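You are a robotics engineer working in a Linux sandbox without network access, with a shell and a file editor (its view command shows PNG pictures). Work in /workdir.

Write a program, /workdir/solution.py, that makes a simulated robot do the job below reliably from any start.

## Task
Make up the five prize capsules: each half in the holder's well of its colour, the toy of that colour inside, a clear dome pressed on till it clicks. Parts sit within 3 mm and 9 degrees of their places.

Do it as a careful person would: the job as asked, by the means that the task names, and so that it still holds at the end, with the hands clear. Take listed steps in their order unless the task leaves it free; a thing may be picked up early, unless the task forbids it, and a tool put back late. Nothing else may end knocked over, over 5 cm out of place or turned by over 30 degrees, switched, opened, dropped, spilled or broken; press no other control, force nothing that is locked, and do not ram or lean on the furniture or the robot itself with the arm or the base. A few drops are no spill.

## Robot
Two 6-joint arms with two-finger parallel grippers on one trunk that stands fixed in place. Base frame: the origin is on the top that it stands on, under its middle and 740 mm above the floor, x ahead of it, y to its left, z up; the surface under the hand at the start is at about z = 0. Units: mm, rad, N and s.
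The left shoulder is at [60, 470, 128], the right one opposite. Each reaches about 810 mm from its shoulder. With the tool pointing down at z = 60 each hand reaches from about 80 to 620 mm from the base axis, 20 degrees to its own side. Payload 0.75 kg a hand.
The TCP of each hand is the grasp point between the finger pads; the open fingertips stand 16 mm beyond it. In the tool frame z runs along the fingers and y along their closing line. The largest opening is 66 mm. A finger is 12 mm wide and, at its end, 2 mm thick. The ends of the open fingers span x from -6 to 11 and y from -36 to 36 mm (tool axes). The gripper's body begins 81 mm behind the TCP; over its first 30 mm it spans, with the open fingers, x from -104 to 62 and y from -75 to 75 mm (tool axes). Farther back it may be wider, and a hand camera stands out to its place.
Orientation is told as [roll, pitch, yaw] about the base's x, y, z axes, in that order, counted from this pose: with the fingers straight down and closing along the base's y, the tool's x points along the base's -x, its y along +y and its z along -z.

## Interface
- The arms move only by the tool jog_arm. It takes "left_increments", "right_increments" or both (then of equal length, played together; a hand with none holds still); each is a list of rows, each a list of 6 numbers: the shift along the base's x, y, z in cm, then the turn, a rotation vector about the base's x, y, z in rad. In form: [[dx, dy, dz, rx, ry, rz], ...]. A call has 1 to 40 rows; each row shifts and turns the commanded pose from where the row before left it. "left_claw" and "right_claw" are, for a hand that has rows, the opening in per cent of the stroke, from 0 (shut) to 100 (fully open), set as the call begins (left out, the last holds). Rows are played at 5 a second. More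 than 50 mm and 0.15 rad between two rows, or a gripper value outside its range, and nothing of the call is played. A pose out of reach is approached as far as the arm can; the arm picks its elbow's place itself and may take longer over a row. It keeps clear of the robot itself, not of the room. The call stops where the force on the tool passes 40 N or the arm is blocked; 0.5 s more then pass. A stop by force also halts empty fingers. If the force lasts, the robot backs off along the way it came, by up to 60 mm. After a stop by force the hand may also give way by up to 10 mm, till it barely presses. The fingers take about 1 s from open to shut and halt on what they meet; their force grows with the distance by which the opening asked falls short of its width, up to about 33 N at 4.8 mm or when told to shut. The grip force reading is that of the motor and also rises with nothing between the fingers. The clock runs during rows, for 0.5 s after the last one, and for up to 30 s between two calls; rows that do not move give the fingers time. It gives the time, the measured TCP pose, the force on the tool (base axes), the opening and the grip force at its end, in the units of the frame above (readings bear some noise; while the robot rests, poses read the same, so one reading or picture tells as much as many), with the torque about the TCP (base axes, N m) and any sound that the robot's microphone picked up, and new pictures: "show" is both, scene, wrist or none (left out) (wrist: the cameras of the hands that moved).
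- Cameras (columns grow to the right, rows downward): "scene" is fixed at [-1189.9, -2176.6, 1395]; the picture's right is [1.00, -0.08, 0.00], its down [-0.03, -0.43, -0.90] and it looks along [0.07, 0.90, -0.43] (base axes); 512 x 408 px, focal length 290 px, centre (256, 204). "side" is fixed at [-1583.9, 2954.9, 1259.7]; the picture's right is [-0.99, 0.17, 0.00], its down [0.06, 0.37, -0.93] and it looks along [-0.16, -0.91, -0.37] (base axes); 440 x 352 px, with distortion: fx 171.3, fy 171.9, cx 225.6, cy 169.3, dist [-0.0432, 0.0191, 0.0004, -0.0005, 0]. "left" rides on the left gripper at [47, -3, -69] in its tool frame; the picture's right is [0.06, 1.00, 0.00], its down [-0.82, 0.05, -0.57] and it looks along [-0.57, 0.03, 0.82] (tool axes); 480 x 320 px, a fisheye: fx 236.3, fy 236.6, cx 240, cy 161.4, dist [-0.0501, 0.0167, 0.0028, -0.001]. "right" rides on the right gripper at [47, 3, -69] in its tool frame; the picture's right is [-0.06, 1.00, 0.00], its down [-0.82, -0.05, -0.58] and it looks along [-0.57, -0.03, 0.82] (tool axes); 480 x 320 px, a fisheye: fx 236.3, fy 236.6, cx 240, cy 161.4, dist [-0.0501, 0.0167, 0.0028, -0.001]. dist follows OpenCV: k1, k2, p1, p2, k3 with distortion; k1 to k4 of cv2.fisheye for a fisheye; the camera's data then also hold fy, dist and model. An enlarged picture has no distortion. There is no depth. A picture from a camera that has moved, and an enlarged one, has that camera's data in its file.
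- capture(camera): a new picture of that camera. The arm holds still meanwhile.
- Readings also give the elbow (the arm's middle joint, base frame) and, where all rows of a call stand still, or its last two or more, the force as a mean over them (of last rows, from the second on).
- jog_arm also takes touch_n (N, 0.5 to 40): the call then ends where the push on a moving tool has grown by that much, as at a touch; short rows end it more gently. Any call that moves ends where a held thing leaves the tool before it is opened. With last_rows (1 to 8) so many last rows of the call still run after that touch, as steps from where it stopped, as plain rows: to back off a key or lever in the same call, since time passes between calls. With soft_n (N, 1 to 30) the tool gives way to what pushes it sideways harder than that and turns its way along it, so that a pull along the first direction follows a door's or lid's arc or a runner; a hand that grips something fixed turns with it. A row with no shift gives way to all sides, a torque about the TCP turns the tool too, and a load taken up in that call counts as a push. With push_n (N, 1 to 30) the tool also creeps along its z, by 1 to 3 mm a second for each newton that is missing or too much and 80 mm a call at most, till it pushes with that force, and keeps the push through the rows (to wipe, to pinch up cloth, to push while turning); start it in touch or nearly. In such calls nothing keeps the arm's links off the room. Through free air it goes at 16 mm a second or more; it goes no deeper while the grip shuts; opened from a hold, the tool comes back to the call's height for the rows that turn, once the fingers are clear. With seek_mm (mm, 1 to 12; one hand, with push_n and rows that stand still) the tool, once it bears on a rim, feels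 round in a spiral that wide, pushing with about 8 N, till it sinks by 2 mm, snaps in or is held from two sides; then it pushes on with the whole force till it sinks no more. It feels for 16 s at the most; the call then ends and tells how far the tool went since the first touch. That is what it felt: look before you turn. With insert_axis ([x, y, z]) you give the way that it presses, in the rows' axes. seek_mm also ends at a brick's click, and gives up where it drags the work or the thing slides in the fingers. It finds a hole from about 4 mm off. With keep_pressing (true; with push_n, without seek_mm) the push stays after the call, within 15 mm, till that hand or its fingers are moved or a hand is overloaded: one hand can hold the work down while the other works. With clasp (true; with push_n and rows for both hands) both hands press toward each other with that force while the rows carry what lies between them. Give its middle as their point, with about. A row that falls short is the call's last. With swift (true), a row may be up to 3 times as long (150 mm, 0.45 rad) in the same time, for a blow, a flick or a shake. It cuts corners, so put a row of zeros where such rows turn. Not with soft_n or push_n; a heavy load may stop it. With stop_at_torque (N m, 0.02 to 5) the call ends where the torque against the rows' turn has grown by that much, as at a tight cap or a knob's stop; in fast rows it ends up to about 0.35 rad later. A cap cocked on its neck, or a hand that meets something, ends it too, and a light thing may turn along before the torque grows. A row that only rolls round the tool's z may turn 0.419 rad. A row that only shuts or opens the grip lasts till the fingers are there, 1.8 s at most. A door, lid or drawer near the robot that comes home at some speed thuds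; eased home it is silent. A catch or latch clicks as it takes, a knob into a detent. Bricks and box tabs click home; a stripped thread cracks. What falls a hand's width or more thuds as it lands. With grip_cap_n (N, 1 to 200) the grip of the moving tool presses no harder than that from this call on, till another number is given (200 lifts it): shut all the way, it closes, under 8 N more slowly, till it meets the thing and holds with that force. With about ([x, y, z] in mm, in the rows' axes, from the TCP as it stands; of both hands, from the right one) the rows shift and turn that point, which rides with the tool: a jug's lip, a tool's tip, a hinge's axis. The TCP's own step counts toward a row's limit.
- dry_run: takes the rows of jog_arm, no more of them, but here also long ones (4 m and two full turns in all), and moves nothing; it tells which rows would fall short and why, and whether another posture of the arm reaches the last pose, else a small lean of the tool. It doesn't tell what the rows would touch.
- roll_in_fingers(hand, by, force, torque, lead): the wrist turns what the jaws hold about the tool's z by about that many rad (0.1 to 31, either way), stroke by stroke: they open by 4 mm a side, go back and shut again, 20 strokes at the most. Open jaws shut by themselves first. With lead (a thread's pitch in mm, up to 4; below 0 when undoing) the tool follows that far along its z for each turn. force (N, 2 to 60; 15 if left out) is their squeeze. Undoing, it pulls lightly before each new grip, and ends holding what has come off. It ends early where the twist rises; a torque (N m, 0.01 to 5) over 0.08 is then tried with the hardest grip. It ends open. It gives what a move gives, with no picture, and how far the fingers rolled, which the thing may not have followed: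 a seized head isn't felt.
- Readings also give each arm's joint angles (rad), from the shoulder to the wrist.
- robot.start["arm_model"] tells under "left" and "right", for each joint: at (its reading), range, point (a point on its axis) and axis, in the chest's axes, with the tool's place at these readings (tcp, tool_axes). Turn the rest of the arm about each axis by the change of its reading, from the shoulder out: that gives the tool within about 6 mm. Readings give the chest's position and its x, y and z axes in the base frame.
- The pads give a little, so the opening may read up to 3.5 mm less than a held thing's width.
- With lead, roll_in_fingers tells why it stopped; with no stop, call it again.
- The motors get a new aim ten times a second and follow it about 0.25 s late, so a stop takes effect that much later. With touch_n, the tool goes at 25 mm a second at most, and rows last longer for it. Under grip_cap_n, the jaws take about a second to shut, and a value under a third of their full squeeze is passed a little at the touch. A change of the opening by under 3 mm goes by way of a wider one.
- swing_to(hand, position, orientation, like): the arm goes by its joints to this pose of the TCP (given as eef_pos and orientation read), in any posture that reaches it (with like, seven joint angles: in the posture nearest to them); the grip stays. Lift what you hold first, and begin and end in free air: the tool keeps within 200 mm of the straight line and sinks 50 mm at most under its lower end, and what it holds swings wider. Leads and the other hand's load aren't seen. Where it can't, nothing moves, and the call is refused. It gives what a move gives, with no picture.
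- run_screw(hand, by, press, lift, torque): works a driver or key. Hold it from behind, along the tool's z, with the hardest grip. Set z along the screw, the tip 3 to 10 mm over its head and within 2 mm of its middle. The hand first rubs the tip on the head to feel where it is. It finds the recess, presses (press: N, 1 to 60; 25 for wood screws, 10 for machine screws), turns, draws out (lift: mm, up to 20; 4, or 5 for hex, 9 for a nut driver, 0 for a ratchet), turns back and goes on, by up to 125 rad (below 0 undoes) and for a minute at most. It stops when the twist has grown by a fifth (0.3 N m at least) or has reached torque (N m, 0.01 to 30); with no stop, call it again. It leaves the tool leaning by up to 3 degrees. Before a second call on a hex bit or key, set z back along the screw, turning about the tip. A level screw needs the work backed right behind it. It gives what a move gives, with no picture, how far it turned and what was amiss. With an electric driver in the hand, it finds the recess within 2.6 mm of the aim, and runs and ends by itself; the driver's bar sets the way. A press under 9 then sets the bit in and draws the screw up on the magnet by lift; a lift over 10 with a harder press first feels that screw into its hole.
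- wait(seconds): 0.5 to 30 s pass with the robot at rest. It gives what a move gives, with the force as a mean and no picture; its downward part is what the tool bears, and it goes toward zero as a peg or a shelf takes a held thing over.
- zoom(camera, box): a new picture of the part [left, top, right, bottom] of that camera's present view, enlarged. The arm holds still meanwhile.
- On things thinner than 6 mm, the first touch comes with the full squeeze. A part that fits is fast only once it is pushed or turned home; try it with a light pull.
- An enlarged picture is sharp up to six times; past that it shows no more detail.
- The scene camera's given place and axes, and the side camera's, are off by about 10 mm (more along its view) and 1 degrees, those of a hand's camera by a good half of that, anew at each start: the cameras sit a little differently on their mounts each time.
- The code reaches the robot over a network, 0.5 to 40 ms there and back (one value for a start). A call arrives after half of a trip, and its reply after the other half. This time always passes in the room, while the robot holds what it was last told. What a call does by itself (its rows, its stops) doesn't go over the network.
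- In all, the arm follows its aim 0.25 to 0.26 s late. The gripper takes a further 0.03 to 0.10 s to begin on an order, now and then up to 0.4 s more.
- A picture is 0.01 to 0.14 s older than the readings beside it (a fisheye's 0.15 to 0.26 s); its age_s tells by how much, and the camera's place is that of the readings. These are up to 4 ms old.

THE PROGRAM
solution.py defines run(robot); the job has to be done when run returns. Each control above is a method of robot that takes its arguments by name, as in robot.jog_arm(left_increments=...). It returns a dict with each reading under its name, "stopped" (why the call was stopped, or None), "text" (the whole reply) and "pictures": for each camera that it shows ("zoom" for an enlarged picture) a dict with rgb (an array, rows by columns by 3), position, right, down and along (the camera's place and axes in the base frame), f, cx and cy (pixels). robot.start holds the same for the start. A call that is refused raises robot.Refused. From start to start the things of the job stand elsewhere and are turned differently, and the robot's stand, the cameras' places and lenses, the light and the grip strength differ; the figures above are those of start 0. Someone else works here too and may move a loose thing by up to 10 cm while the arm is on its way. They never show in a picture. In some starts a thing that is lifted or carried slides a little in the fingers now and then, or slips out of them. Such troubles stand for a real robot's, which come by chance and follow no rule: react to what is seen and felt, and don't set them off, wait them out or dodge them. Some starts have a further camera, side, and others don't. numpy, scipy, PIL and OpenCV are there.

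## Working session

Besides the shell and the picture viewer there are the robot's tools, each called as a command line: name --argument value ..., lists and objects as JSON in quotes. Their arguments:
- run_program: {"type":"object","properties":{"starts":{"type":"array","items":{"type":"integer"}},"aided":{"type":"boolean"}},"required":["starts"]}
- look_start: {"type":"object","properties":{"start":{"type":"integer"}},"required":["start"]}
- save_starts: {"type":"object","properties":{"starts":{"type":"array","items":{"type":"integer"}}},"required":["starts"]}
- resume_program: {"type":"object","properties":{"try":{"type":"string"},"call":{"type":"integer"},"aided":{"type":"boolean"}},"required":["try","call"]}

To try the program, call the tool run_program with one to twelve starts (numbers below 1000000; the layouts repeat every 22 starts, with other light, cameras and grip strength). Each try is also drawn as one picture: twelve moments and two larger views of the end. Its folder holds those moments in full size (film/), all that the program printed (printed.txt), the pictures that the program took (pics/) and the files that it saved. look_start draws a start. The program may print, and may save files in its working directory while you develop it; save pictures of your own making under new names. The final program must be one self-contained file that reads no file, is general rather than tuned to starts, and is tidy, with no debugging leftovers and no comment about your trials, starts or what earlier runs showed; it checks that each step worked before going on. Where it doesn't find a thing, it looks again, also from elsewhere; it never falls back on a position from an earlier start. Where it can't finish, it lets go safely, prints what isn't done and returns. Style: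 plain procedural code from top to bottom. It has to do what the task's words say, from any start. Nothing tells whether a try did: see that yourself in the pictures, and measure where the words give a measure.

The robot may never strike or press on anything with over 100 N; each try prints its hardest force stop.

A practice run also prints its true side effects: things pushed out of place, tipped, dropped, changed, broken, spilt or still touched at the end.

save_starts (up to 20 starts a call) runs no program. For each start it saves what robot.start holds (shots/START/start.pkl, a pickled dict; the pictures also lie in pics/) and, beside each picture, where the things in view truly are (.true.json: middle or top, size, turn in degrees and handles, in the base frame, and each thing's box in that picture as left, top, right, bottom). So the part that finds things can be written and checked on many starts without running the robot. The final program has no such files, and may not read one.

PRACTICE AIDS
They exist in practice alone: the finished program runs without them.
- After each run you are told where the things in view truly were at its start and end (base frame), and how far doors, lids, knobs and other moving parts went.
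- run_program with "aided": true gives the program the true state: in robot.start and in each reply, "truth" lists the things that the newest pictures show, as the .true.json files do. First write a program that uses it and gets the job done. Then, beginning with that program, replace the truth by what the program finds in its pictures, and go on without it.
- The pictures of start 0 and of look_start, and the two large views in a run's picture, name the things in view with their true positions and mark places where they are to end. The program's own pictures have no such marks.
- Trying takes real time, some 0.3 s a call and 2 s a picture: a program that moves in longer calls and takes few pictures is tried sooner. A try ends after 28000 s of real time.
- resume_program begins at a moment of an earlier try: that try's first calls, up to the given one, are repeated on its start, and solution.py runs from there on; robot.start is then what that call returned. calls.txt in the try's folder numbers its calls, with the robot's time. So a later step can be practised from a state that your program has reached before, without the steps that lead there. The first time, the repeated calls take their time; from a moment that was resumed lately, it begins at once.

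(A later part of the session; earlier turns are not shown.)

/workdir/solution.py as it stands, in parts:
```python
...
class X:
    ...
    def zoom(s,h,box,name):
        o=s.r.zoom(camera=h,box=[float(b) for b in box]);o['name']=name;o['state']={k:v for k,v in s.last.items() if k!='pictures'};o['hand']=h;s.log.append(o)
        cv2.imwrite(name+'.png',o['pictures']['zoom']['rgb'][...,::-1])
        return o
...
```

```bash
cd /workdir/dev; mkdir -p src; cat > src/10_head.py <<'E'
"""Make up five prize capsules: halves into their wells, toys inside, domes pressed on.

The arms' readings are several degrees off, so each arm first calibrates itself on the
holder with its hand camera. Every part is then found, measured from close by, gripped,
measured again in the fingers and set in its place. Units are mm, rad and N.
"""
import cv2
import numpy as np
from scipy.optimize import least_squares

HANDS = ("left", "right")
UP = np.array([0.0, 0.0, 1.0])

# Colours, once the table is made grey: lowest hue, highest hue, least saturation.
COLOURS = {"red": (-9, 12, 0.5), "yellow": (34, 58, 0.55), "green": (88, 132, 0.38),
           "blue": (212, 232, 0.44), "pink": (-38, -10, 0.33)}

# The holder, in its own frame: x along the row of wells, origin on the table.
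HOLDER_SIZE = np.array([340.0, 90.0, 27.0])
WELL_PITCH = 66.0
RING_RADIUS = 30.45

# The hand, in the tool frame.
FINGERS_DOWN = np.diag([-1.0, 1.0, -1.0])
OPEN_GAP = 66.0
TIP = np.array([2.5, 0.0, 16.0])
JOINTS = [0, 1, 3, 4, 5, 6]
SLACK = np.array([3.2, 10.5, 8.0, 0.0, 4.0, 0.0]) * 1e-3   # half of each joint's dead band
WIDE_VIEW = [60, 0, 420, 320]


E
cat > src/20_geom.py <<'E'
# ---------------------------------------------------------------- geometry

def turn(vector):
    return cv2.Rodrigues(np.array(vector, float))[0]


def turn_vector(rotation):
    return cv2.Rodrigues(np.ascontiguousarray(rotation))[0].ravel()


def frame(rotation, origin):
    pose = np.eye(4)
    pose[:3, :3], pose[:3, 3] = rotation, origin
    return pose


def frame_of_axes(axes, origin):
    u, _, vt = np.linalg.svd(np.array(axes, float).T)
    return frame(u @ vt, origin)


def nudge(six):
    """The pose of a rotation vector followed by a shift."""
    return frame(turn(six[:3]), six[3:6])


def flat_frame(x, y, yaw):
    return frame(turn(UP * yaw), [x, y, 0.0])


def inverse(pose):
    return frame(pose[:3, :3].T, -pose[:3, :3].T @ pose[:3, 3])


def carry(pose, points):
    return np.asarray(points, float) @ pose[:3, :3].T + pose[:3, 3]


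def shifted(pose, shift):
    return frame(pose[:3, :3], pose[:3, 3] + shift)


def between(a, b, share):
    rotation = turn(turn_vector(b[:3, :3] @ a[:3, :3].T) * share) @ a[:3, :3]
    return frame(rotation, a[:3, 3] + (b[:3, 3] - a[:3, 3]) * share)


def unit(vectors):
    return vectors / (np.linalg.norm(vectors, axis=-1, keepdims=True) + 1e-12)


def wrap(angle):
    return (angle + np.pi) % (2 * np.pi) - np.pi


def circle(count):
    angles = np.arange(count) * 2 * np.pi / count
    return np.c_[np.cos(angles), np.sin(angles), np.zeros(count)]


def hand_pose(tip, yaw, lean=0.0):
    """Tool pose with the fingertips at tip. The camera faces along yaw; with lean the fingers do too."""
    rotation = turn(UP * yaw) @ turn([0, -lean, 0]) @ FINGERS_DOWN
    return frame(rotation, np.asarray(tip, float) - rotation @ TIP)


# ---------------------------------------------------------------- arms

def make_arm(start, hand):
    model = start["arm_model"][hand]
    chest = np.array(start["chest position"])
    points = np.array(model["point"])[JOINTS] + chest
    tool = frame_of_axes(model["tool_axes"], np.array(model["tcp"]) + chest)
    arm = {"name": hand, "at": np.array(model["at"])[JOINTS], "points": points, "tool": tool,
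           "axes": unit(np.array(model["axis"])[JOINTS]), "shoulder": points[1],
           "side": np.sign(points[1, 1]), "wrist": np.linalg.norm(points[4] - tool[:3, 3]),
           "stretch": np.linalg.norm(points[2] - points[1]) + np.linalg.norm(points[4] - points[2]),
           "offsets": np.zeros(6), "slack": np.zeros(6), "white": None, "sightings": []}
    take_readings(arm, start)
    picture = start["pictures"][hand]
    camera = frame_of_axes([picture["right"], picture["down"], picture["along"]], picture["position"])
    arm["given_mount"] = inverse(forward(arm, arm["joints"])[0]) @ camera
    arm["mount"] = arm["given_mount"]
    arm["lens"] = {key: picture[key] for key in ("f", "cx", "cy")}
    return arm


def forward(arm, joints):
    """Tool pose and Jacobian at these joint angles."""
    pose, points, axes = np.eye(4), [], []
    for axis, point, angle in zip(arm["axes"], arm["points"], joints - arm["at"]):
        points.append(carry(pose, point))
        axes.append(pose[:3, :3] @ axis)
        rotation = turn(axis * angle)
        pose = pose @ frame(rotation, point - rotation @ point)
    pose = pose @ arm["tool"]
    return pose, np.hstack([np.cross(axes, pose[:3, 3] - np.array(points)), axes]).T


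def solve_joints(arm, goal, joints):
    joints = np.array(joints, float)
    for _ in range(30):
        pose, jacobian = forward(arm, joints)
        error = np.r_[goal[:3, 3] - pose[:3, 3], turn_vector(goal[:3, :3] @ pose[:3, :3].T)]
        if np.abs(error[:3]).max() < 0.01 and np.abs(error[3:]).max() < 5e-5:
            break
        step = np.linalg.lstsq(jacobian, error, rcond=None)[0]
        joints += step / max(1.0, np.abs(step).max() / 0.3)
    return joints


def take_readings(arm, reply):
    hand = arm["name"]
    roll, pitch, yaw = reply[hand + "_orientation"]
    rotation = turn(UP * yaw) @ turn([0, pitch, 0]) @ turn([roll, 0, 0]) @ FINGERS_DOWN
    rough = np.array(reply[hand + "_joint angles"])[JOINTS]
    arm["joints"] = solve_joints(arm, frame(rotation, reply[hand + "_eef_pos"]), rough)
    arm["gap"] = reply[hand + "_finger_gap"]


def tool_pose(arm):
    """Where the tool truly is, as far as the calibration knows."""
    return forward(arm, arm["joints"] + arm["offsets"])[0]


def bearing(arm, point):
    return np.arctan2(point[1] - arm["shoulder"][1], point[0] - arm["shoulder"][0])


def spare_reach(arm, pose):
    """How much farther the arm could stretch at this pose, keeping its elbow a little bent."""
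    wrist = pose[:3, 3] - pose[:3, 2] * arm["wrist"]
    return arm["stretch"] - 12 - np.linalg.norm(wrist - arm["shoulder"])


def within_reach(arm, pose):
    """The pose, drawn toward the shoulder as far as is needed to reach it."""
    inward = unit((arm["shoulder"] - pose[:3, 3]) * [1, 1, 0])
    while spare_reach(arm, pose) < 0 and np.linalg.norm((arm["shoulder"] - pose[:3, 3])[:2]) > 200:
        pose = shifted(pose, inward * 3)
    return pose


def jog(robot, arm, rows, **options):
    reply = robot.jog_arm(**{arm["name"] + "_increments": rows}, **options)
    take_readings(arm, reply)
    return reply


def move(robot, arm, goal, stride=30.0, rest=1, gap=None, **options):
    """Go straight to a true tool pose, taking up the slack of the joints that turn back."""
    start, before = tool_pose(arm), arm["joints"]
    distance = np.linalg.norm(goal[:3, 3] - start[:3, 3])
    angle = np.linalg.norm(turn_vector(goal[:3, :3] @ start[:3, :3].T))
    count = int(min(max(1, np.ceil(distance / stride), np.ceil(angle / 0.11)), 38 - rest))
    path = [before]
    for row in range(1, count + 1):
        joints = solve_joints(arm, between(start, goal, row / count), path[-1] + arm["offsets"])
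        path.append(joints - arm["offsets"])
    aims, slack = [forward(arm, before)[0]], arm["slack"]
    for last, joints in zip(path, path[1:]):
        wanted = np.where(np.abs(joints - last) > 7e-4, np.sign(joints - last) * SLACK, slack)
        slack = slack + np.clip(wanted - slack, -0.021, 0.021)
        aims.append(forward(arm, joints + slack - arm["slack"])[0])
    rows = []
    for a, b in zip(aims, aims[1:]):
        row = np.r_[(b[:3, 3] - a[:3, 3]) / 10, turn_vector(b[:3, :3] @ a[:3, :3].T)]
        parts = int(np.ceil(max(np.linalg.norm(row[:3]) / 4.9, np.linalg.norm(row[3:]) / 0.149, 1e-6)))
        rows += [(row / parts).tolist()] * parts
    if gap is not None:
        options[arm["name"] + "_claw"] = float(np.clip(100 * gap / OPEN_GAP, 0, 100))
    reply = jog(robot, arm, (rows + [[0.0] * 6] * rest)[:40], **options)
    lag = slack + path[-1] - arm["joints"] if distance < 40 else slack * 0.7
    arm["slack"] = np.zeros(6) if reply["stopped"] else np.clip(lag, -SLACK, SLACK)
    return reply


def settle(robot, arm, goal, tolerance=0.8, tries=6):
    """Creep up on a pose until the fingertips are within tolerance. Gives the error left."""
    for attempt in range(tries + 1):
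        error = np.linalg.norm((carry(tool_pose(arm), TIP) - carry(goal, TIP)) * [1, 1, 0.5])
        if error < tolerance or attempt == tries:
            return error
        move(robot, arm, goal, stride=6.0)


def set_gap(robot, arm, gap, **options):
    rows = [[0.0] * 6] * int(3 + abs(gap - arm["gap"]) / 14)
    return jog(robot, arm, rows, **{arm["name"] + "_claw": float(np.clip(100 * gap / OPEN_GAP, 0, 100))}, **options)


E
cat > src/30_view.py <<'E'
# ---------------------------------------------------------------- pictures

def take_view(robot, arm, box=WIDE_VIEW):
    picture = robot.zoom(camera=arm["name"], box=[float(side) for side in box])["pictures"]["zoom"]
    view = {"arm": arm, "joints": arm["joints"], "gap": arm["gap"], "rgb": picture["rgb"],
            "f": picture["f"], "centre": np.array([picture["cx"], picture["cy"]])}
    return place_view(view)


def place_view(view):
    """Set the view's tool and camera poses from the arm's present calibration."""
    arm = view["arm"]
    view["tool"] = forward(arm, view["joints"] + arm["offsets"])[0]
    view["camera"] = view["tool"] @ arm["mount"]
    return view


def view_of(robot, arm, point, radius):
    """An enlarged picture of the ball of this radius about a point."""
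    local = carry(inverse(tool_pose(arm) @ arm["mount"]), point)
    off_axis = np.arctan2(np.hypot(*local[:2]), local[2])
    lens = arm["lens"]
    middle = unit(local[:2]) * lens["f"] * off_axis * (1 - 0.045 * off_axis ** 2) + [lens["cx"], lens["cy"]]
    half = np.clip(lens["f"] * np.arctan(radius / np.linalg.norm(local)), 40, 150)
    middle = np.clip(middle, [half, half], [480 - half, 320 - half])
    return take_view(robot, arm, np.r_[middle - half, middle + half])


def pixels(view, local):
    return local[..., :2] / np.maximum(local[..., 2:], 1e-3) * view["f"] + view["centre"]


def project(view, points):
    return pixels(view, carry(inverse(view["camera"]), points))


def rays(view, spots):
    """Directions, in the base frame, in which these pixels look."""
    flat = (np.asarray(spots, float) - view["centre"]) / view["f"]
    return unit(np.concatenate([flat, np.ones_like(flat[..., :1])], -1)) @ view["camera"][:3, :3].T


def on_plane(view, spots, height):
    origin, directions = view["camera"][:3, 3], rays(view, spots)
    return origin + directions * ((height - origin[2]) / np.minimum(directions[..., 2:], -1e-3))


def sample(image, spots):
    """The image's values at these pixels; nan outside it."""
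    spots = np.clip(spots, -10, 5000).astype(np.float32)
    return cv2.remap(image, np.ascontiguousarray(spots[..., 0]), np.ascontiguousarray(spots[..., 1]),
                     cv2.INTER_LINEAR, borderMode=cv2.BORDER_CONSTANT, borderValue=(np.nan,) * 4)


def measure_white(views):
    """The table's colour as this camera sees it: the commonest tint below the hand."""
    found = []
    for view in views:
        rows, columns = np.mgrid[0:480:6, 0:480:6]
        spots = np.dstack([columns, rows])
        under = (rays(view, spots)[..., 2] < -0.8) & (finger_mask(view)[rows, columns] == 0)
        found.append(view["rgb"][rows[under], columns[under]].astype(np.float32) + 0.5)
    found = np.vstack(found)
    white = np.median(found, 0)
    for _ in range(3):
        tint = found / white
        white = np.median(found[np.ptp(tint, axis=1) < 0.08 * tint.max(1)], 0)
    return white.astype(np.float32)


def balanced(view, blur=0.6):
    """The picture with the table made grey and about as bright as 1."""
    return cv2.GaussianBlur(view["rgb"].astype(np.float32) + 0.5, (0, 0), blur) / view["arm"]["white"]


def colour_masks(image):
    hsv = cv2.cvtColor(np.nan_to_num(image), cv2.COLOR_RGB2HSV)
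    hue = (hsv[..., 0] + 60) % 360 - 60
    return {name: (hue > low) & (hue < high) & (hsv[..., 1] > least) & (hsv[..., 2] > 0.3)
            for name, (low, high, least) in COLOURS.items()}


def finger_mask(view, margin=1.5):
    """Pixels that the hand's own fingers may cover."""
    mask = np.zeros(view["rgb"].shape[:2], np.uint8)
    to_camera = inverse(view["arm"]["mount"])
    for side in (-1, 1):
        corners = [[x, side * (view["gap"] / 2 + y), z]
                   for z, low, high, thick in ((16 + margin, -3, 8, 2), (-35, -11.5, 29, 23), (-52, -14, 30, 30))
                   for x in (low - margin, high + margin) for y in (0.6 - margin, thick + margin)]
        spots = np.clip(pixels(view, carry(to_camera, corners)), -2e4, 2e4)
        cv2.fillConvexPoly(mask, cv2.convexHull(spots.astype(np.int32)), 1)
    return mask


def edge_profiles(view, image, local, outward, along, reach):
    """Colour profiles across the edges of a model given in the camera's frame."""
    spots = pixels(view, local)
    tangent = unit(pixels(view, local + along * 0.1) - spots)
    normals = np.c_[-tangent[:, 1], tangent[:, 0]]
    normals *= np.sign(((pixels(view, local + outward * 0.1) - spots) * normals).sum(1))[:, None]
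    steps = np.arange(-reach - 2, reach + 2.1, 0.5)
    return spots, normals, steps[4:-4], sample(image, spots[:, None] + steps[:, None] * normals[:, None])


def strongest_edges(steps, rise, allowed, least):
    """Per profile: whether it has a clear allowed rise, and where that lies."""
    rise = np.nan_to_num(rise)
    rows = np.arange(len(rise))
    peak = np.clip((rise * allowed).argmax(1), 1, rise.shape[1] - 2)
    before, top, after = rise[rows, peak - 1], rise[rows, peak], rise[rows, peak + 1]
    found = allowed[rows, peak] & (top > least) & (top >= before) & (top >= after)
    return found, steps[peak] + 0.25 * (before - after) / np.minimum(before - 2 * top + after, -1e-6)


E
cat > src/40_holder.py <<'E'
# ---------------------------------------------------------------- holder and calibration

def holder_edges():
    """Points on the rings' outer edges and round the holder's top, their normals and their well (5: none)."""
    points, normals, wells = [], [], []
    for well in range(5):
        points.append(circle(48) * RING_RADIUS + well_in_holder(well, HOLDER_SIZE[2]))
        normals.append(circle(48))
        wells += [well] * 48
    for normal in circle(4).round():
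        along = np.cross(UP, normal)
        length = abs(along @ HOLDER_SIZE) - 10
        spread = np.linspace(-0.5, 0.5, int(length / 7))[:, None] * length
        points.append(normal * HOLDER_SIZE / 2 + along * spread + UP * (HOLDER_SIZE[2] - 0.2))
        normals.append(np.tile(normal, (len(spread), 1)))
        wells += [5] * len(spread)
    return np.vstack(points), np.vstack(normals), np.array(wells)


def well_in_holder(well, height=0.0):
    return np.array([(well - 2) * WELL_PITCH, 0.0, height])


def find_rings(view):
    """The middle pixel of each colour's ring: a blob of its size that lies on the bright holder."""
    image, fingers, rings = balanced(view), finger_mask(view, 6.0), {}
    for colour, mask in colour_masks(image).items():
        mask = cv2.morphologyEx(mask.astype(np.uint8), cv2.MORPH_CLOSE, np.ones((3, 3)))
        for contour in cv2.findContours(mask, cv2.RETR_EXTERNAL, cv2.CHAIN_APPROX_NONE)[0]:
            hull = cv2.convexHull(contour)[:, 0]
            if len(contour) < 30 or hull.min() < 2 or hull.max() > 477 or fingers[hull[:, 1], hull[:, 0]].any():
                continue
            outline = on_plane(view, hull, HOLDER_SIZE[2])[:, :2].astype(np.float32)
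            middle, sides, _ = cv2.minAreaRect(outline)
            if not 42 < min(sides) <= max(sides) < 95:
                continue
            middle = np.r_[middle, HOLDER_SIZE[2]]
            around = sample(image, project(view, middle + circle(32) * (max(sides) / 2 + 3))[None])[0]
            warm = (around[:, 0] > 1.07 * around[:, 2]) & (around[:, 0] < 1.6 * around[:, 2]) & (around[:, 2] > 0.9)
            if warm.mean() > 0.6:
                rings[colour] = project(view, middle)
    return rings


def order_of_wells(views):
    """The wells' colours from one end of the holder to the other, or None."""
    for view in views:
        rings = find_rings(view)
        if len(rings) == 5:
            places = on_plane(view, list(rings.values()), HOLDER_SIZE[2])[:, :2]
            _, spread, axes = np.linalg.svd(places - places.mean(0))
            if spread[1] < 0.08 * spread[0]:
                return [list(rings)[index] for index in np.argsort(places @ axes[0])]
    return None


def guess_holder(view, order):
    """A rough pose of the holder in the camera's frame from the rings in view, or None."""
    rings = find_rings(view)
    if len(rings) < 3:
        return None
    model = np.array([well_in_holder(order.index(colour), HOLDER_SIZE[2]) for colour in rings])
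    spots = np.array(list(rings.values()))
    places = on_plane(view, spots, HOLDER_SIZE[2])[:, :2]
    axis, middle = np.polyfit(model[:, 0], places, 1)
    guess = inverse(view["camera"]) @ flat_frame(*middle, np.arctan2(axis[1], axis[0]))
    fit = least_squares(lambda six: np.r_[(pixels(view, carry(guess @ nudge(six), model)) - spots).ravel(),
                                          six[:2] / 0.06], np.zeros(6), x_scale=[0.01] * 3 + [1] * 3)
    return guess @ nudge(fit.x) if np.abs(fit.fun[:-2]).max() < 3 else None


def behind_posts(eye, points, posts):
    """Which points are hidden from the eye by upright cylinders (x, y, radius, bottom, top)."""
    hidden = np.zeros(len(points), bool)
    for x, y, radius, bottom, top in posts:
        heights = np.linspace(bottom, top, 9)[:, None]
        share = (heights - points[:, 2]) / (eye[2] - points[:, 2])
        passing = points[:, :2] + share[..., None] * (eye - points)[:, :2]
        hidden |= ((np.linalg.norm(passing - [x, y], axis=2) < radius) & (share > 0)).any(0)
    return hidden


def fit_holder(view, order, guess, posts=(), reaches=(7, 4, 2), pull=0.0):
    """Fit the holder's pose in the camera's frame to its edges. Gives the pose and the edges found.

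    pull holds the tilt near the guess; posts, in the holder's frame, hide edges behind them.
    """
    points, normals, wells = holder_edges()
    image, fingers, pose = balanced(view), finger_mask(view, 3.0).astype(np.float32), guess
    six = np.zeros(6)
    for reach in reaches:
        local = carry(pose, points)
        spots, across, steps, profiles = edge_profiles(
            view, image, local, normals @ pose[:3, :3].T, np.cross(UP, normals) @ pose[:3, :3].T, reach)
        pale = profiles.min(2)
        masks = colour_masks(profiles)
        plain = profiles.max(2) < 1.55 * pale
        inside = np.where((wells == 5)[:, None], plain, False)
        for well, colour in enumerate(order):
            inside[wells == well] = masks[colour][wells == well]
        sign = np.where(wells == 5, -1, 1)[:, None]
        rise = sign * (pale[:, 5:-3] - pale[:, 3:-5]) / np.fmax(pale[:, 8:], pale[:, :-8])
        found, offset = strongest_edges(steps, rise, inside[:, :-8] & plain[:, 8:], 0.05)
        found &= (sample(fingers, spots[None])[0] == 0) & (local[:, 2] > 20)
        found &= ~behind_posts(inverse(pose)[:3, 3], points, posts)
        if found.sum() < 30:
            return None, 0
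        edges = (spots + offset[:, None] * across)[found]

        def misfit(six):
            miss = ((pixels(view, carry(guess @ nudge(six), points[found])) - edges) * across[found]).sum(1)
            return np.r_[np.arcsinh(miss * 6 / reach) * reach / 6, six[:2] * pull]

        fit = least_squares(misfit, six, x_scale=[0.01] * 3 + [1] * 3)
        six, pose = fit.x, guess @ nudge(fit.x)
    return pose, int((np.abs(fit.fun[:-2]) < 0.4).sum())


def locate_fingertips(views):
    """The point between the open fingertips in the camera's frame, from the mean of like views."""
    view, given = views[0], inverse(views[0]["arm"]["given_mount"])
    image = np.log(np.mean([other["rgb"].mean(2) for other in views], 0).astype(np.float32) + 20)
    points, outward, along = [], [], []
    for side in (-1, 1):
        y = side * (view["gap"] / 2 + 0.6)
        for a, b, normal in (([7.5, y, 15.7], [-2.7, y, 16.4], [0, 0, 1]),
                             ([-2.7, y, 16.4], [-7.0, y, -10.6], [-1, 0, 0]),
                             ([7.5, y + side * 1.7, 15.7], [14.3, y + side * 8.0, -1.0], [1, side, 1])):
            points += list(np.linspace(a, b, 12)[2:-2])
            outward += [normal] * 8
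            along += [np.subtract(b, a)] * 8
    local = carry(given, points)
    outward, along = np.array(outward) @ given[:3, :3].T, unit(np.array(along)) @ given[:3, :3].T
    across = edge_profiles(view, image, local, outward, along, 1)[1]
    shift = np.zeros(3)
    for step, count, width in ((1.5, 10, 2.0), (0.5, 4, 1.0), (0.15, 5, 0.7)):
        grid = np.mgrid[-count:count + 1, -count:count + 1, -count:count + 1].reshape(3, -1).T
        trials = shift + grid * step
        spots = pixels(view, local + trials[:, None])
        rise = sample(image, spots + across * width) - sample(image, spots - across * width)
        shift = trials[np.nan_to_num(rise).mean(1).argmax()]
    return carry(given, TIP) + shift


def add_sighting(view, order):
    """Keep the holder's pose in this view for the calibration, if it is seen well."""
    guess = guess_holder(view, order)
    pose, count = (None, 0) if guess is None else fit_holder(view, order, guess)
    if count >= 130:
        view["arm"]["sightings"].append({"joints": view["joints"], "holder": pose})
    return count >= 130


def calibrate(arms):
    """Fit each arm's joint offsets and camera mount, and the holder's place, to all sightings.

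    Gives the holder's pose and each arm's median miss.
    """
    arms = [arm for arm in arms if arm["sightings"]]
    last = arms[0]["sightings"][-1]
    seen = forward(arms[0], last["joints"] + arms[0]["offsets"])[0] @ arms[0]["mount"] @ last["holder"]
    spread = np.r_[[0.06] * 6, [0.012] * 3, [5.0] * 3]
    middle = UP * HOLDER_SIZE[2]

    def misses(values):
        to_holder, result = inverse(flat_frame(*values[:3])), []
        for arm, own in zip(arms, values[3:].reshape(-1, 12)):
            mount, rows = arm["given_mount"] @ nudge(own[6:]), []
            for sighting in arm["sightings"]:
                error = to_holder @ forward(arm, sighting["joints"] + own[:6])[0] @ mount @ sighting["holder"]
                scale = max(1.0, np.linalg.norm(sighting["holder"][:3, 3]) / 220) ** 2
                rows.append(np.r_[(carry(error, middle) - middle) / 0.6,
                                  turn_vector(error[:3, :3]) / [0.008, 0.004, 0.002]] / scale)
            result.append((np.array(rows), (carry(mount, arm["tips"]) - TIP) / 0.3, own / spread))
        return result

    def misfit(values):
        return np.concatenate([np.r_[np.arcsinh(rows.ravel() / 2) * 2, tips, prior]
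                               for rows, tips, prior in misses(values)])

    values = np.r_[seen[:2, 3], np.arctan2(seen[1, 0], seen[0, 0])]
    for arm in arms:
        mount = inverse(arm["given_mount"]) @ arm["mount"]
        values = np.r_[values, arm["offsets"], turn_vector(mount[:3, :3]), mount[:3, 3]]
    scales = np.r_[10, 10, 0.05, np.tile(spread, len(arms))]
    values = least_squares(misfit, values, x_scale=scales, ftol=1e-4, max_nfev=25).x
    for arm, own in zip(arms, values[3:].reshape(-1, 12)):
        arm["offsets"], arm["mount"] = own[:6], arm["given_mount"] @ nudge(own[6:])
    return flat_frame(*values[:3]), [np.abs(rows).max(1) for rows, _, _ in misses(values)]


def park(robot, arm):
    """Take the hand up and out of the other arm's way."""
    pose = tool_pose(arm)
    if pose[2, 3] < 150:
        move(robot, arm, within_reach(arm, shifted(pose, UP * (170 - pose[2, 3]))))
    move(robot, arm, hand_pose(arm["shoulder"] * [1, 1, 0] + [190, 0, 230], 0.0))


def survey(robot, arm):
    """Wide pictures of this arm's side of the table, from above everything that stands on it."""
    views = []
    for x, y, yaw, lean in ((260, 440, 0.3, 0.0), (440, 400, 0.0, 0.1), (480, 290, -0.3, 0.25), (430, 120, -0.3, 0.3),
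                            (310, 70, 0.0, 0.0), (170, 40, -0.3, 0.0), (100, 150, -1.2, -0.1), (170, 260, -0.4, 0.0)):
        pose = hand_pose([x, y * arm["side"], 235], yaw * arm["side"], lean)
        move(robot, arm, within_reach(arm, pose), stride=45.0, rest=3)
        views.append(take_view(robot, arm))
    return views


def view_holder(robot, arm, middle, twist, lean, height, aside=0.0):
    """A wide picture of the holder with the hand turned and leant as asked."""
    heading = bearing(arm, middle)
    yaw = heading + twist
    tip = middle + UP * height + turn(UP * heading) @ [0, aside, 0] \
        - turn(UP * yaw) @ [np.tan(lean) * height + 10, 0, 0]
    move(robot, arm, within_reach(arm, hand_pose(tip, yaw, lean)), stride=40.0, rest=3)
    return take_view(robot, arm)


E
cat > src/90_rec.py <<'E'


# ================= development recorder =================
import pickle as _pickle, time as _time, sys as _sys
class _Rec:
    def __init__(s, robot):
        s._r = robot; s.start = robot.start; s.Refused = robot.Refused; s.log = []; s.notes = []
        s._add('start', {}, robot.start)
    def _add(s, name, kw, o):
        o2 = dict(o)
        if o.get('pictures'):
            o2['pictures'] = {k: dict(p, rgb=cv2.imencode('.png', p['rgb'])[1]) for k, p in o['pictures'].items()}
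        s.log.append((name, kw, o2))
    def __getattr__(s, name):
        def call(**kw):
            o = getattr(s._r, name)(**kw); s._add(name, kw, o); return o
        return call
_DBG = []
_REC = [None]
def dbg(*a):
    t = ' '.join(np.array2string(x, precision=2, suppress_small=True, max_line_width=200) if isinstance(x, np.ndarray) else ('%.2f' % x if isinstance(x, float) else str(x)) for x in a)
    _DBG.append('[%d] %s' % (len(_REC[0].log) - 1 if _REC[0] else 0, t))
_run = run
def run(robot):
    r = _REC[0] = _Rec(robot)
    try:
        _run(r)
    finally:
        _pickle.dump(r.log, open('log.pkl', 'wb')); open('dbg.txt', 'w').write('\n'.join(_DBG) + '\n')
E
cat > src/x1.py <<'E'
def true_things(o, name): return [t for t in o['truth'] if t['name']==name]
def setup(robot):
    arms=[make_arm(robot.start,h) for h in HANDS]
    for arm in arms: park(robot,arm)
    V={}
    for arm in arms:
        V[arm['name']]=survey(robot,arm); park(robot,arm)
        arm['white']=measure_white(V[arm['name']]); arm['tips']=locate_fingertips(V[arm['name']])
        dbg('white',arm['white'],'tips',arm['tips']-carry(inverse(arm['given_mount']),TIP))
    views=V['left']+V['right']
    order=order_of_wells(views); dbg(order)
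    dbg([add_sighting(v,order) for v in views])
    holder,m=calibrate(arms); dbg(holder[:2,3],*m)
    for arm in arms:
        mid=carry(holder,UP*27)
        for a in ((0,0,130),(0.8,0,90),(0.5,0.4,100),(-0.5,0.4,100),(-0.8,0,90),(-0.2,0.2,60)):
            v=view_holder(robot,arm,mid,*a); V[arm['name']].append(v); dbg(a,add_sighting(v,order))
        park(robot,arm)
        arm['tips']=locate_fingertips(V[arm['name']]);dbg('tips',arm['tips']-carry(inverse(arm['given_mount']),TIP))
    holder,m=calibrate(arms); dbg(holder[:2,3],np.degrees(np.arctan2(holder[1,0],holder[0,0])),*m)
    for arm in arms: dbg(np.degrees(arm['offsets']),arm['mount'][:3,3])
    return arms,holder,order,V
def run(robot):
    arms,holder,order,V=setup(robot)
    dbg(true_things(robot.start,'capsule holder'))
    for arm in arms:
        def go(tip,yaw,lean=0,tol=.8,**k):
            g=hand_pose(tip,yaw,lean); n=len(robot.log); o=move(robot,arm,g,**k); e0=carry(tool_pose(arm),TIP)-tip
            e=settle(robot,arm,g,tol) if tol else 0
            dbg('go',np.array(tip),'first',e0,'last',carry(tool_pose(arm),TIP)-tip,len(robot.log)-n,np.array(robot.log[-1][2][arm['name']+'_wrist_force']),o['stopped']); return o
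        def near(name):
            T=[t for t in robot.log[-1][2]['truth'] if t['name']==name] if robot.log[-1][2].get('truth') else true_things(robot.start,name)
            T=[t for t in T if t['foot_top_z'][0]<2 and t['centre'][1]*arm['side']>100]
            return np.array(min(T,key=lambda t:np.linalg.norm(np.array(t['centre'])-arm['shoulder']))['centre'])*[1,1,0]
        well=min(range(5),key=lambda w:np.linalg.norm(carry(holder,well_in_holder(w))-arm['shoulder']))
        W=carry(holder,well_in_holder(well)); wy=bearing(arm,W)
        for name,zg in(('capsule half',17),('capsule dome',3)):
            take_view(robot,arm)
            P=near(name); yaw=bearing(arm,P)
            go(P+UP*90,yaw,tol=0,gap=66); go(P+UP*60,yaw,tol=2,rest=3); view_of(robot,arm,P+UP*15,50)
            P=near(name)
            go(P+UP*40,yaw,stride=10); view_of(robot,arm,P+UP*15,45)
            go(P+UP*zg,yaw,stride=8); view_of(robot,arm,P+UP*15,45)
            o=set_gap(robot,arm,0,grip_cap_n=15); dbg(o['text']); view_of(robot,arm,P+UP*15,45)
            go(P+UP*(zg+70),yaw,tol=0,stride=15,rest=3); view_of(robot,arm,P+UP*85,45)
            go(W+UP*(zg+80),wy,tol=2); go(W+UP*(zg+(35 if zg>10 else 55)),wy,stride=10); view_of(robot,arm,W+UP*50,55); take_view(robot,arm)
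            if zg>10:
                o=go(W+UP*(zg+0),wy,tol=0,stride=3,touch_n=6); dbg(o['text']);view_of(robot,arm,W+UP*30,55)
            else:
                go(W+UP*(zg+46),wy,stride=4); view_of(robot,arm,W+UP*50,45)
                o=go(W+UP*(zg+25),wy,tol=0,stride=2,touch_n=5); dbg(o['text']);view_of(robot,arm,W+UP*50,45)
                for f in(8,15,25):
                    o=jog(robot,arm,[[0.]*6]*10,push_n=f); dbg(f,carry(tool_pose(arm),TIP)-W,o['text']);view_of(robot,arm,W+UP*50,45)
                    dbg([ (t['name'],t['centre'],t['tilt']) for t in robot.log[-1][2]['truth'] if np.hypot(*(np.array(t['centre'])-W)[:2])<30])
            set_gap(robot,arm,58)
            go(W+UP*100,wy,tol=0,stride=12,rest=3); view_of(robot,arm,W+UP*30,55)
            dbg(W,[ (t['name'],t['centre'],t['tilt'],t['foot_top_z']) for t in robot.log[-1][2]['truth'] if np.hypot(*(np.array(t['centre'])-W)[:2])<30])
        park(robot,arm)
E
cat > replay.py <<'E'
import pickle,cv2,numpy as np,sys
class Done(Exception): pass
def load(run):
    L=pickle.load(open(f'/workdir/runs/{run}/log.pkl','rb'))
    return L
def dec(o):
    o=dict(o)
    if o.get('pictures'): o['pictures']={k:dict(p,rgb=cv2.imdecode(p['rgb'],1)) for k,p in o['pictures'].items()}
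    return o
class Fake:
    class Refused(Exception): pass
    def __init__(s,run):
        s.L=load(run);s.i=0;s.start=dec(s.L[0][2]);s.log=[s.L[0]]
    def __getattr__(s,name):
        def call(**kw):
            s.i+=1
            if s.i>=len(s.L) or s.L[s.i][0]!=name: raise Done(s.i)
            s.log.append(s.L[s.i])
            return dec(s.L[s.i][2])
        return call
E
cat src/10_head.py src/20_geom.py src/30_view.py src/40_holder.py src/x1.py src/90_rec.py > ../solution.py; python3 -c "import ast;ast.parse(open('/workdir/solution.py').read())"
```

```text
(no output)
```

run_program --starts '[22]' --aided true

```text
start 22: the program crashed; ended at 46 s after 36 calls; force stops 0; side effects: none; picture: runs/006_start22/film.png
truly, at the start (base frame, mm): capsule holder middle [317.0, 51.0, 14.0], turned -91.0 degrees; capsule half middle [414.0, -278.0, 16.0], turned -11.0 degrees; toy car middle [476.0, 255.0, 9.0], turned -117.0 degrees; capsule half middle [442.0, -43.0, 16.0], turned 50.0 degrees; toy duck middle [259.0, -158.0, 11.0], turned 98.0 degrees; capsule half middle [490.0, 66.0, 16.0], turned -153.0 degrees; toy frog middle [409.0, 38.0, 9.0], turned -46.0 degrees; capsule half middle [300.0, 426.0, 16.0], turned -7.0 degrees; toy die middle [527.0, 149.0, 10.0], turned 111.0 degrees; capsule half middle [225.0, 303.0, 16.0], turned -10.0 degrees; toy pig middle [280.0, -208.0, 10.0], turned 96.0 degrees; capsule dome middle [319.0, -293.0, 13.0], turned 67.0 degrees; capsule dome middle [531.0, -104.0, 13.0], turned 146.0 degrees; capsule dome middle [495.0, -186.0, 13.0], turned -22.0 degrees; capsule dome middle [438.0, 458.0, 13.0], turned -170.0 degrees; capsule dome middle [474.0, 316.0, 13.0], turned -80.0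 degrees
truly, at the end (base frame, mm): capsule holder middle [317.0, 51.0, 14.0], turned -91.0 degrees; capsule half middle [414.0, -278.0, 16.0], turned -11.0 degrees; toy car middle [476.0, 255.0, 9.0], turned -117.0 degrees; capsule half middle [442.0, -43.0, 16.0], turned 50.0 degrees; toy duck middle [259.0, -158.0, 11.0], turned 98.0 degrees; capsule half middle [490.0, 66.0, 16.0], turned -153.0 degrees; toy frog middle [409.0, 38.0, 9.0], turned -46.0 degrees; capsule half middle [300.0, 426.0, 16.0], turned -7.0 degrees; toy die middle [527.0, 149.0, 10.0], turned 111.0 degrees; capsule half middle [225.0, 303.0, 16.0], turned -10.0 degrees; toy pig middle [280.0, -208.0, 10.0], turned 96.0 degrees; capsule dome middle [319.0, -293.0, 13.0], turned 67.0 degrees; capsule dome middle [531.0, -104.0, 13.0], turned 146.0 degrees; capsule dome middle [495.0, -186.0, 13.0], turned -22.0 degrees; capsule dome middle [438.0, 458.0, 13.0], turned -170.0 degrees; capsule dome middle [474.0, 316.0, 13.0], turned -80.0 degrees
Traceback (most recent call last):
  File "solution.py", line 642, in run
    _run(r)
    ~~~~^^^
  File "solution.py", line 581, in run
    arms,holder,order,V=setup(robot)
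                        ~~~~~^^^^^^^
  File "solution.py", line 570, in setup
    holder,m=calibrate(arms); dbg(holder[:2,3],*m)
             ~~~~~~~~~^^^^^^
  File "solution.py", line 497, in calibrate
    last = arms[0]["sightings"][-1]
           ~~~~^^^
IndexError: list index out of range
```

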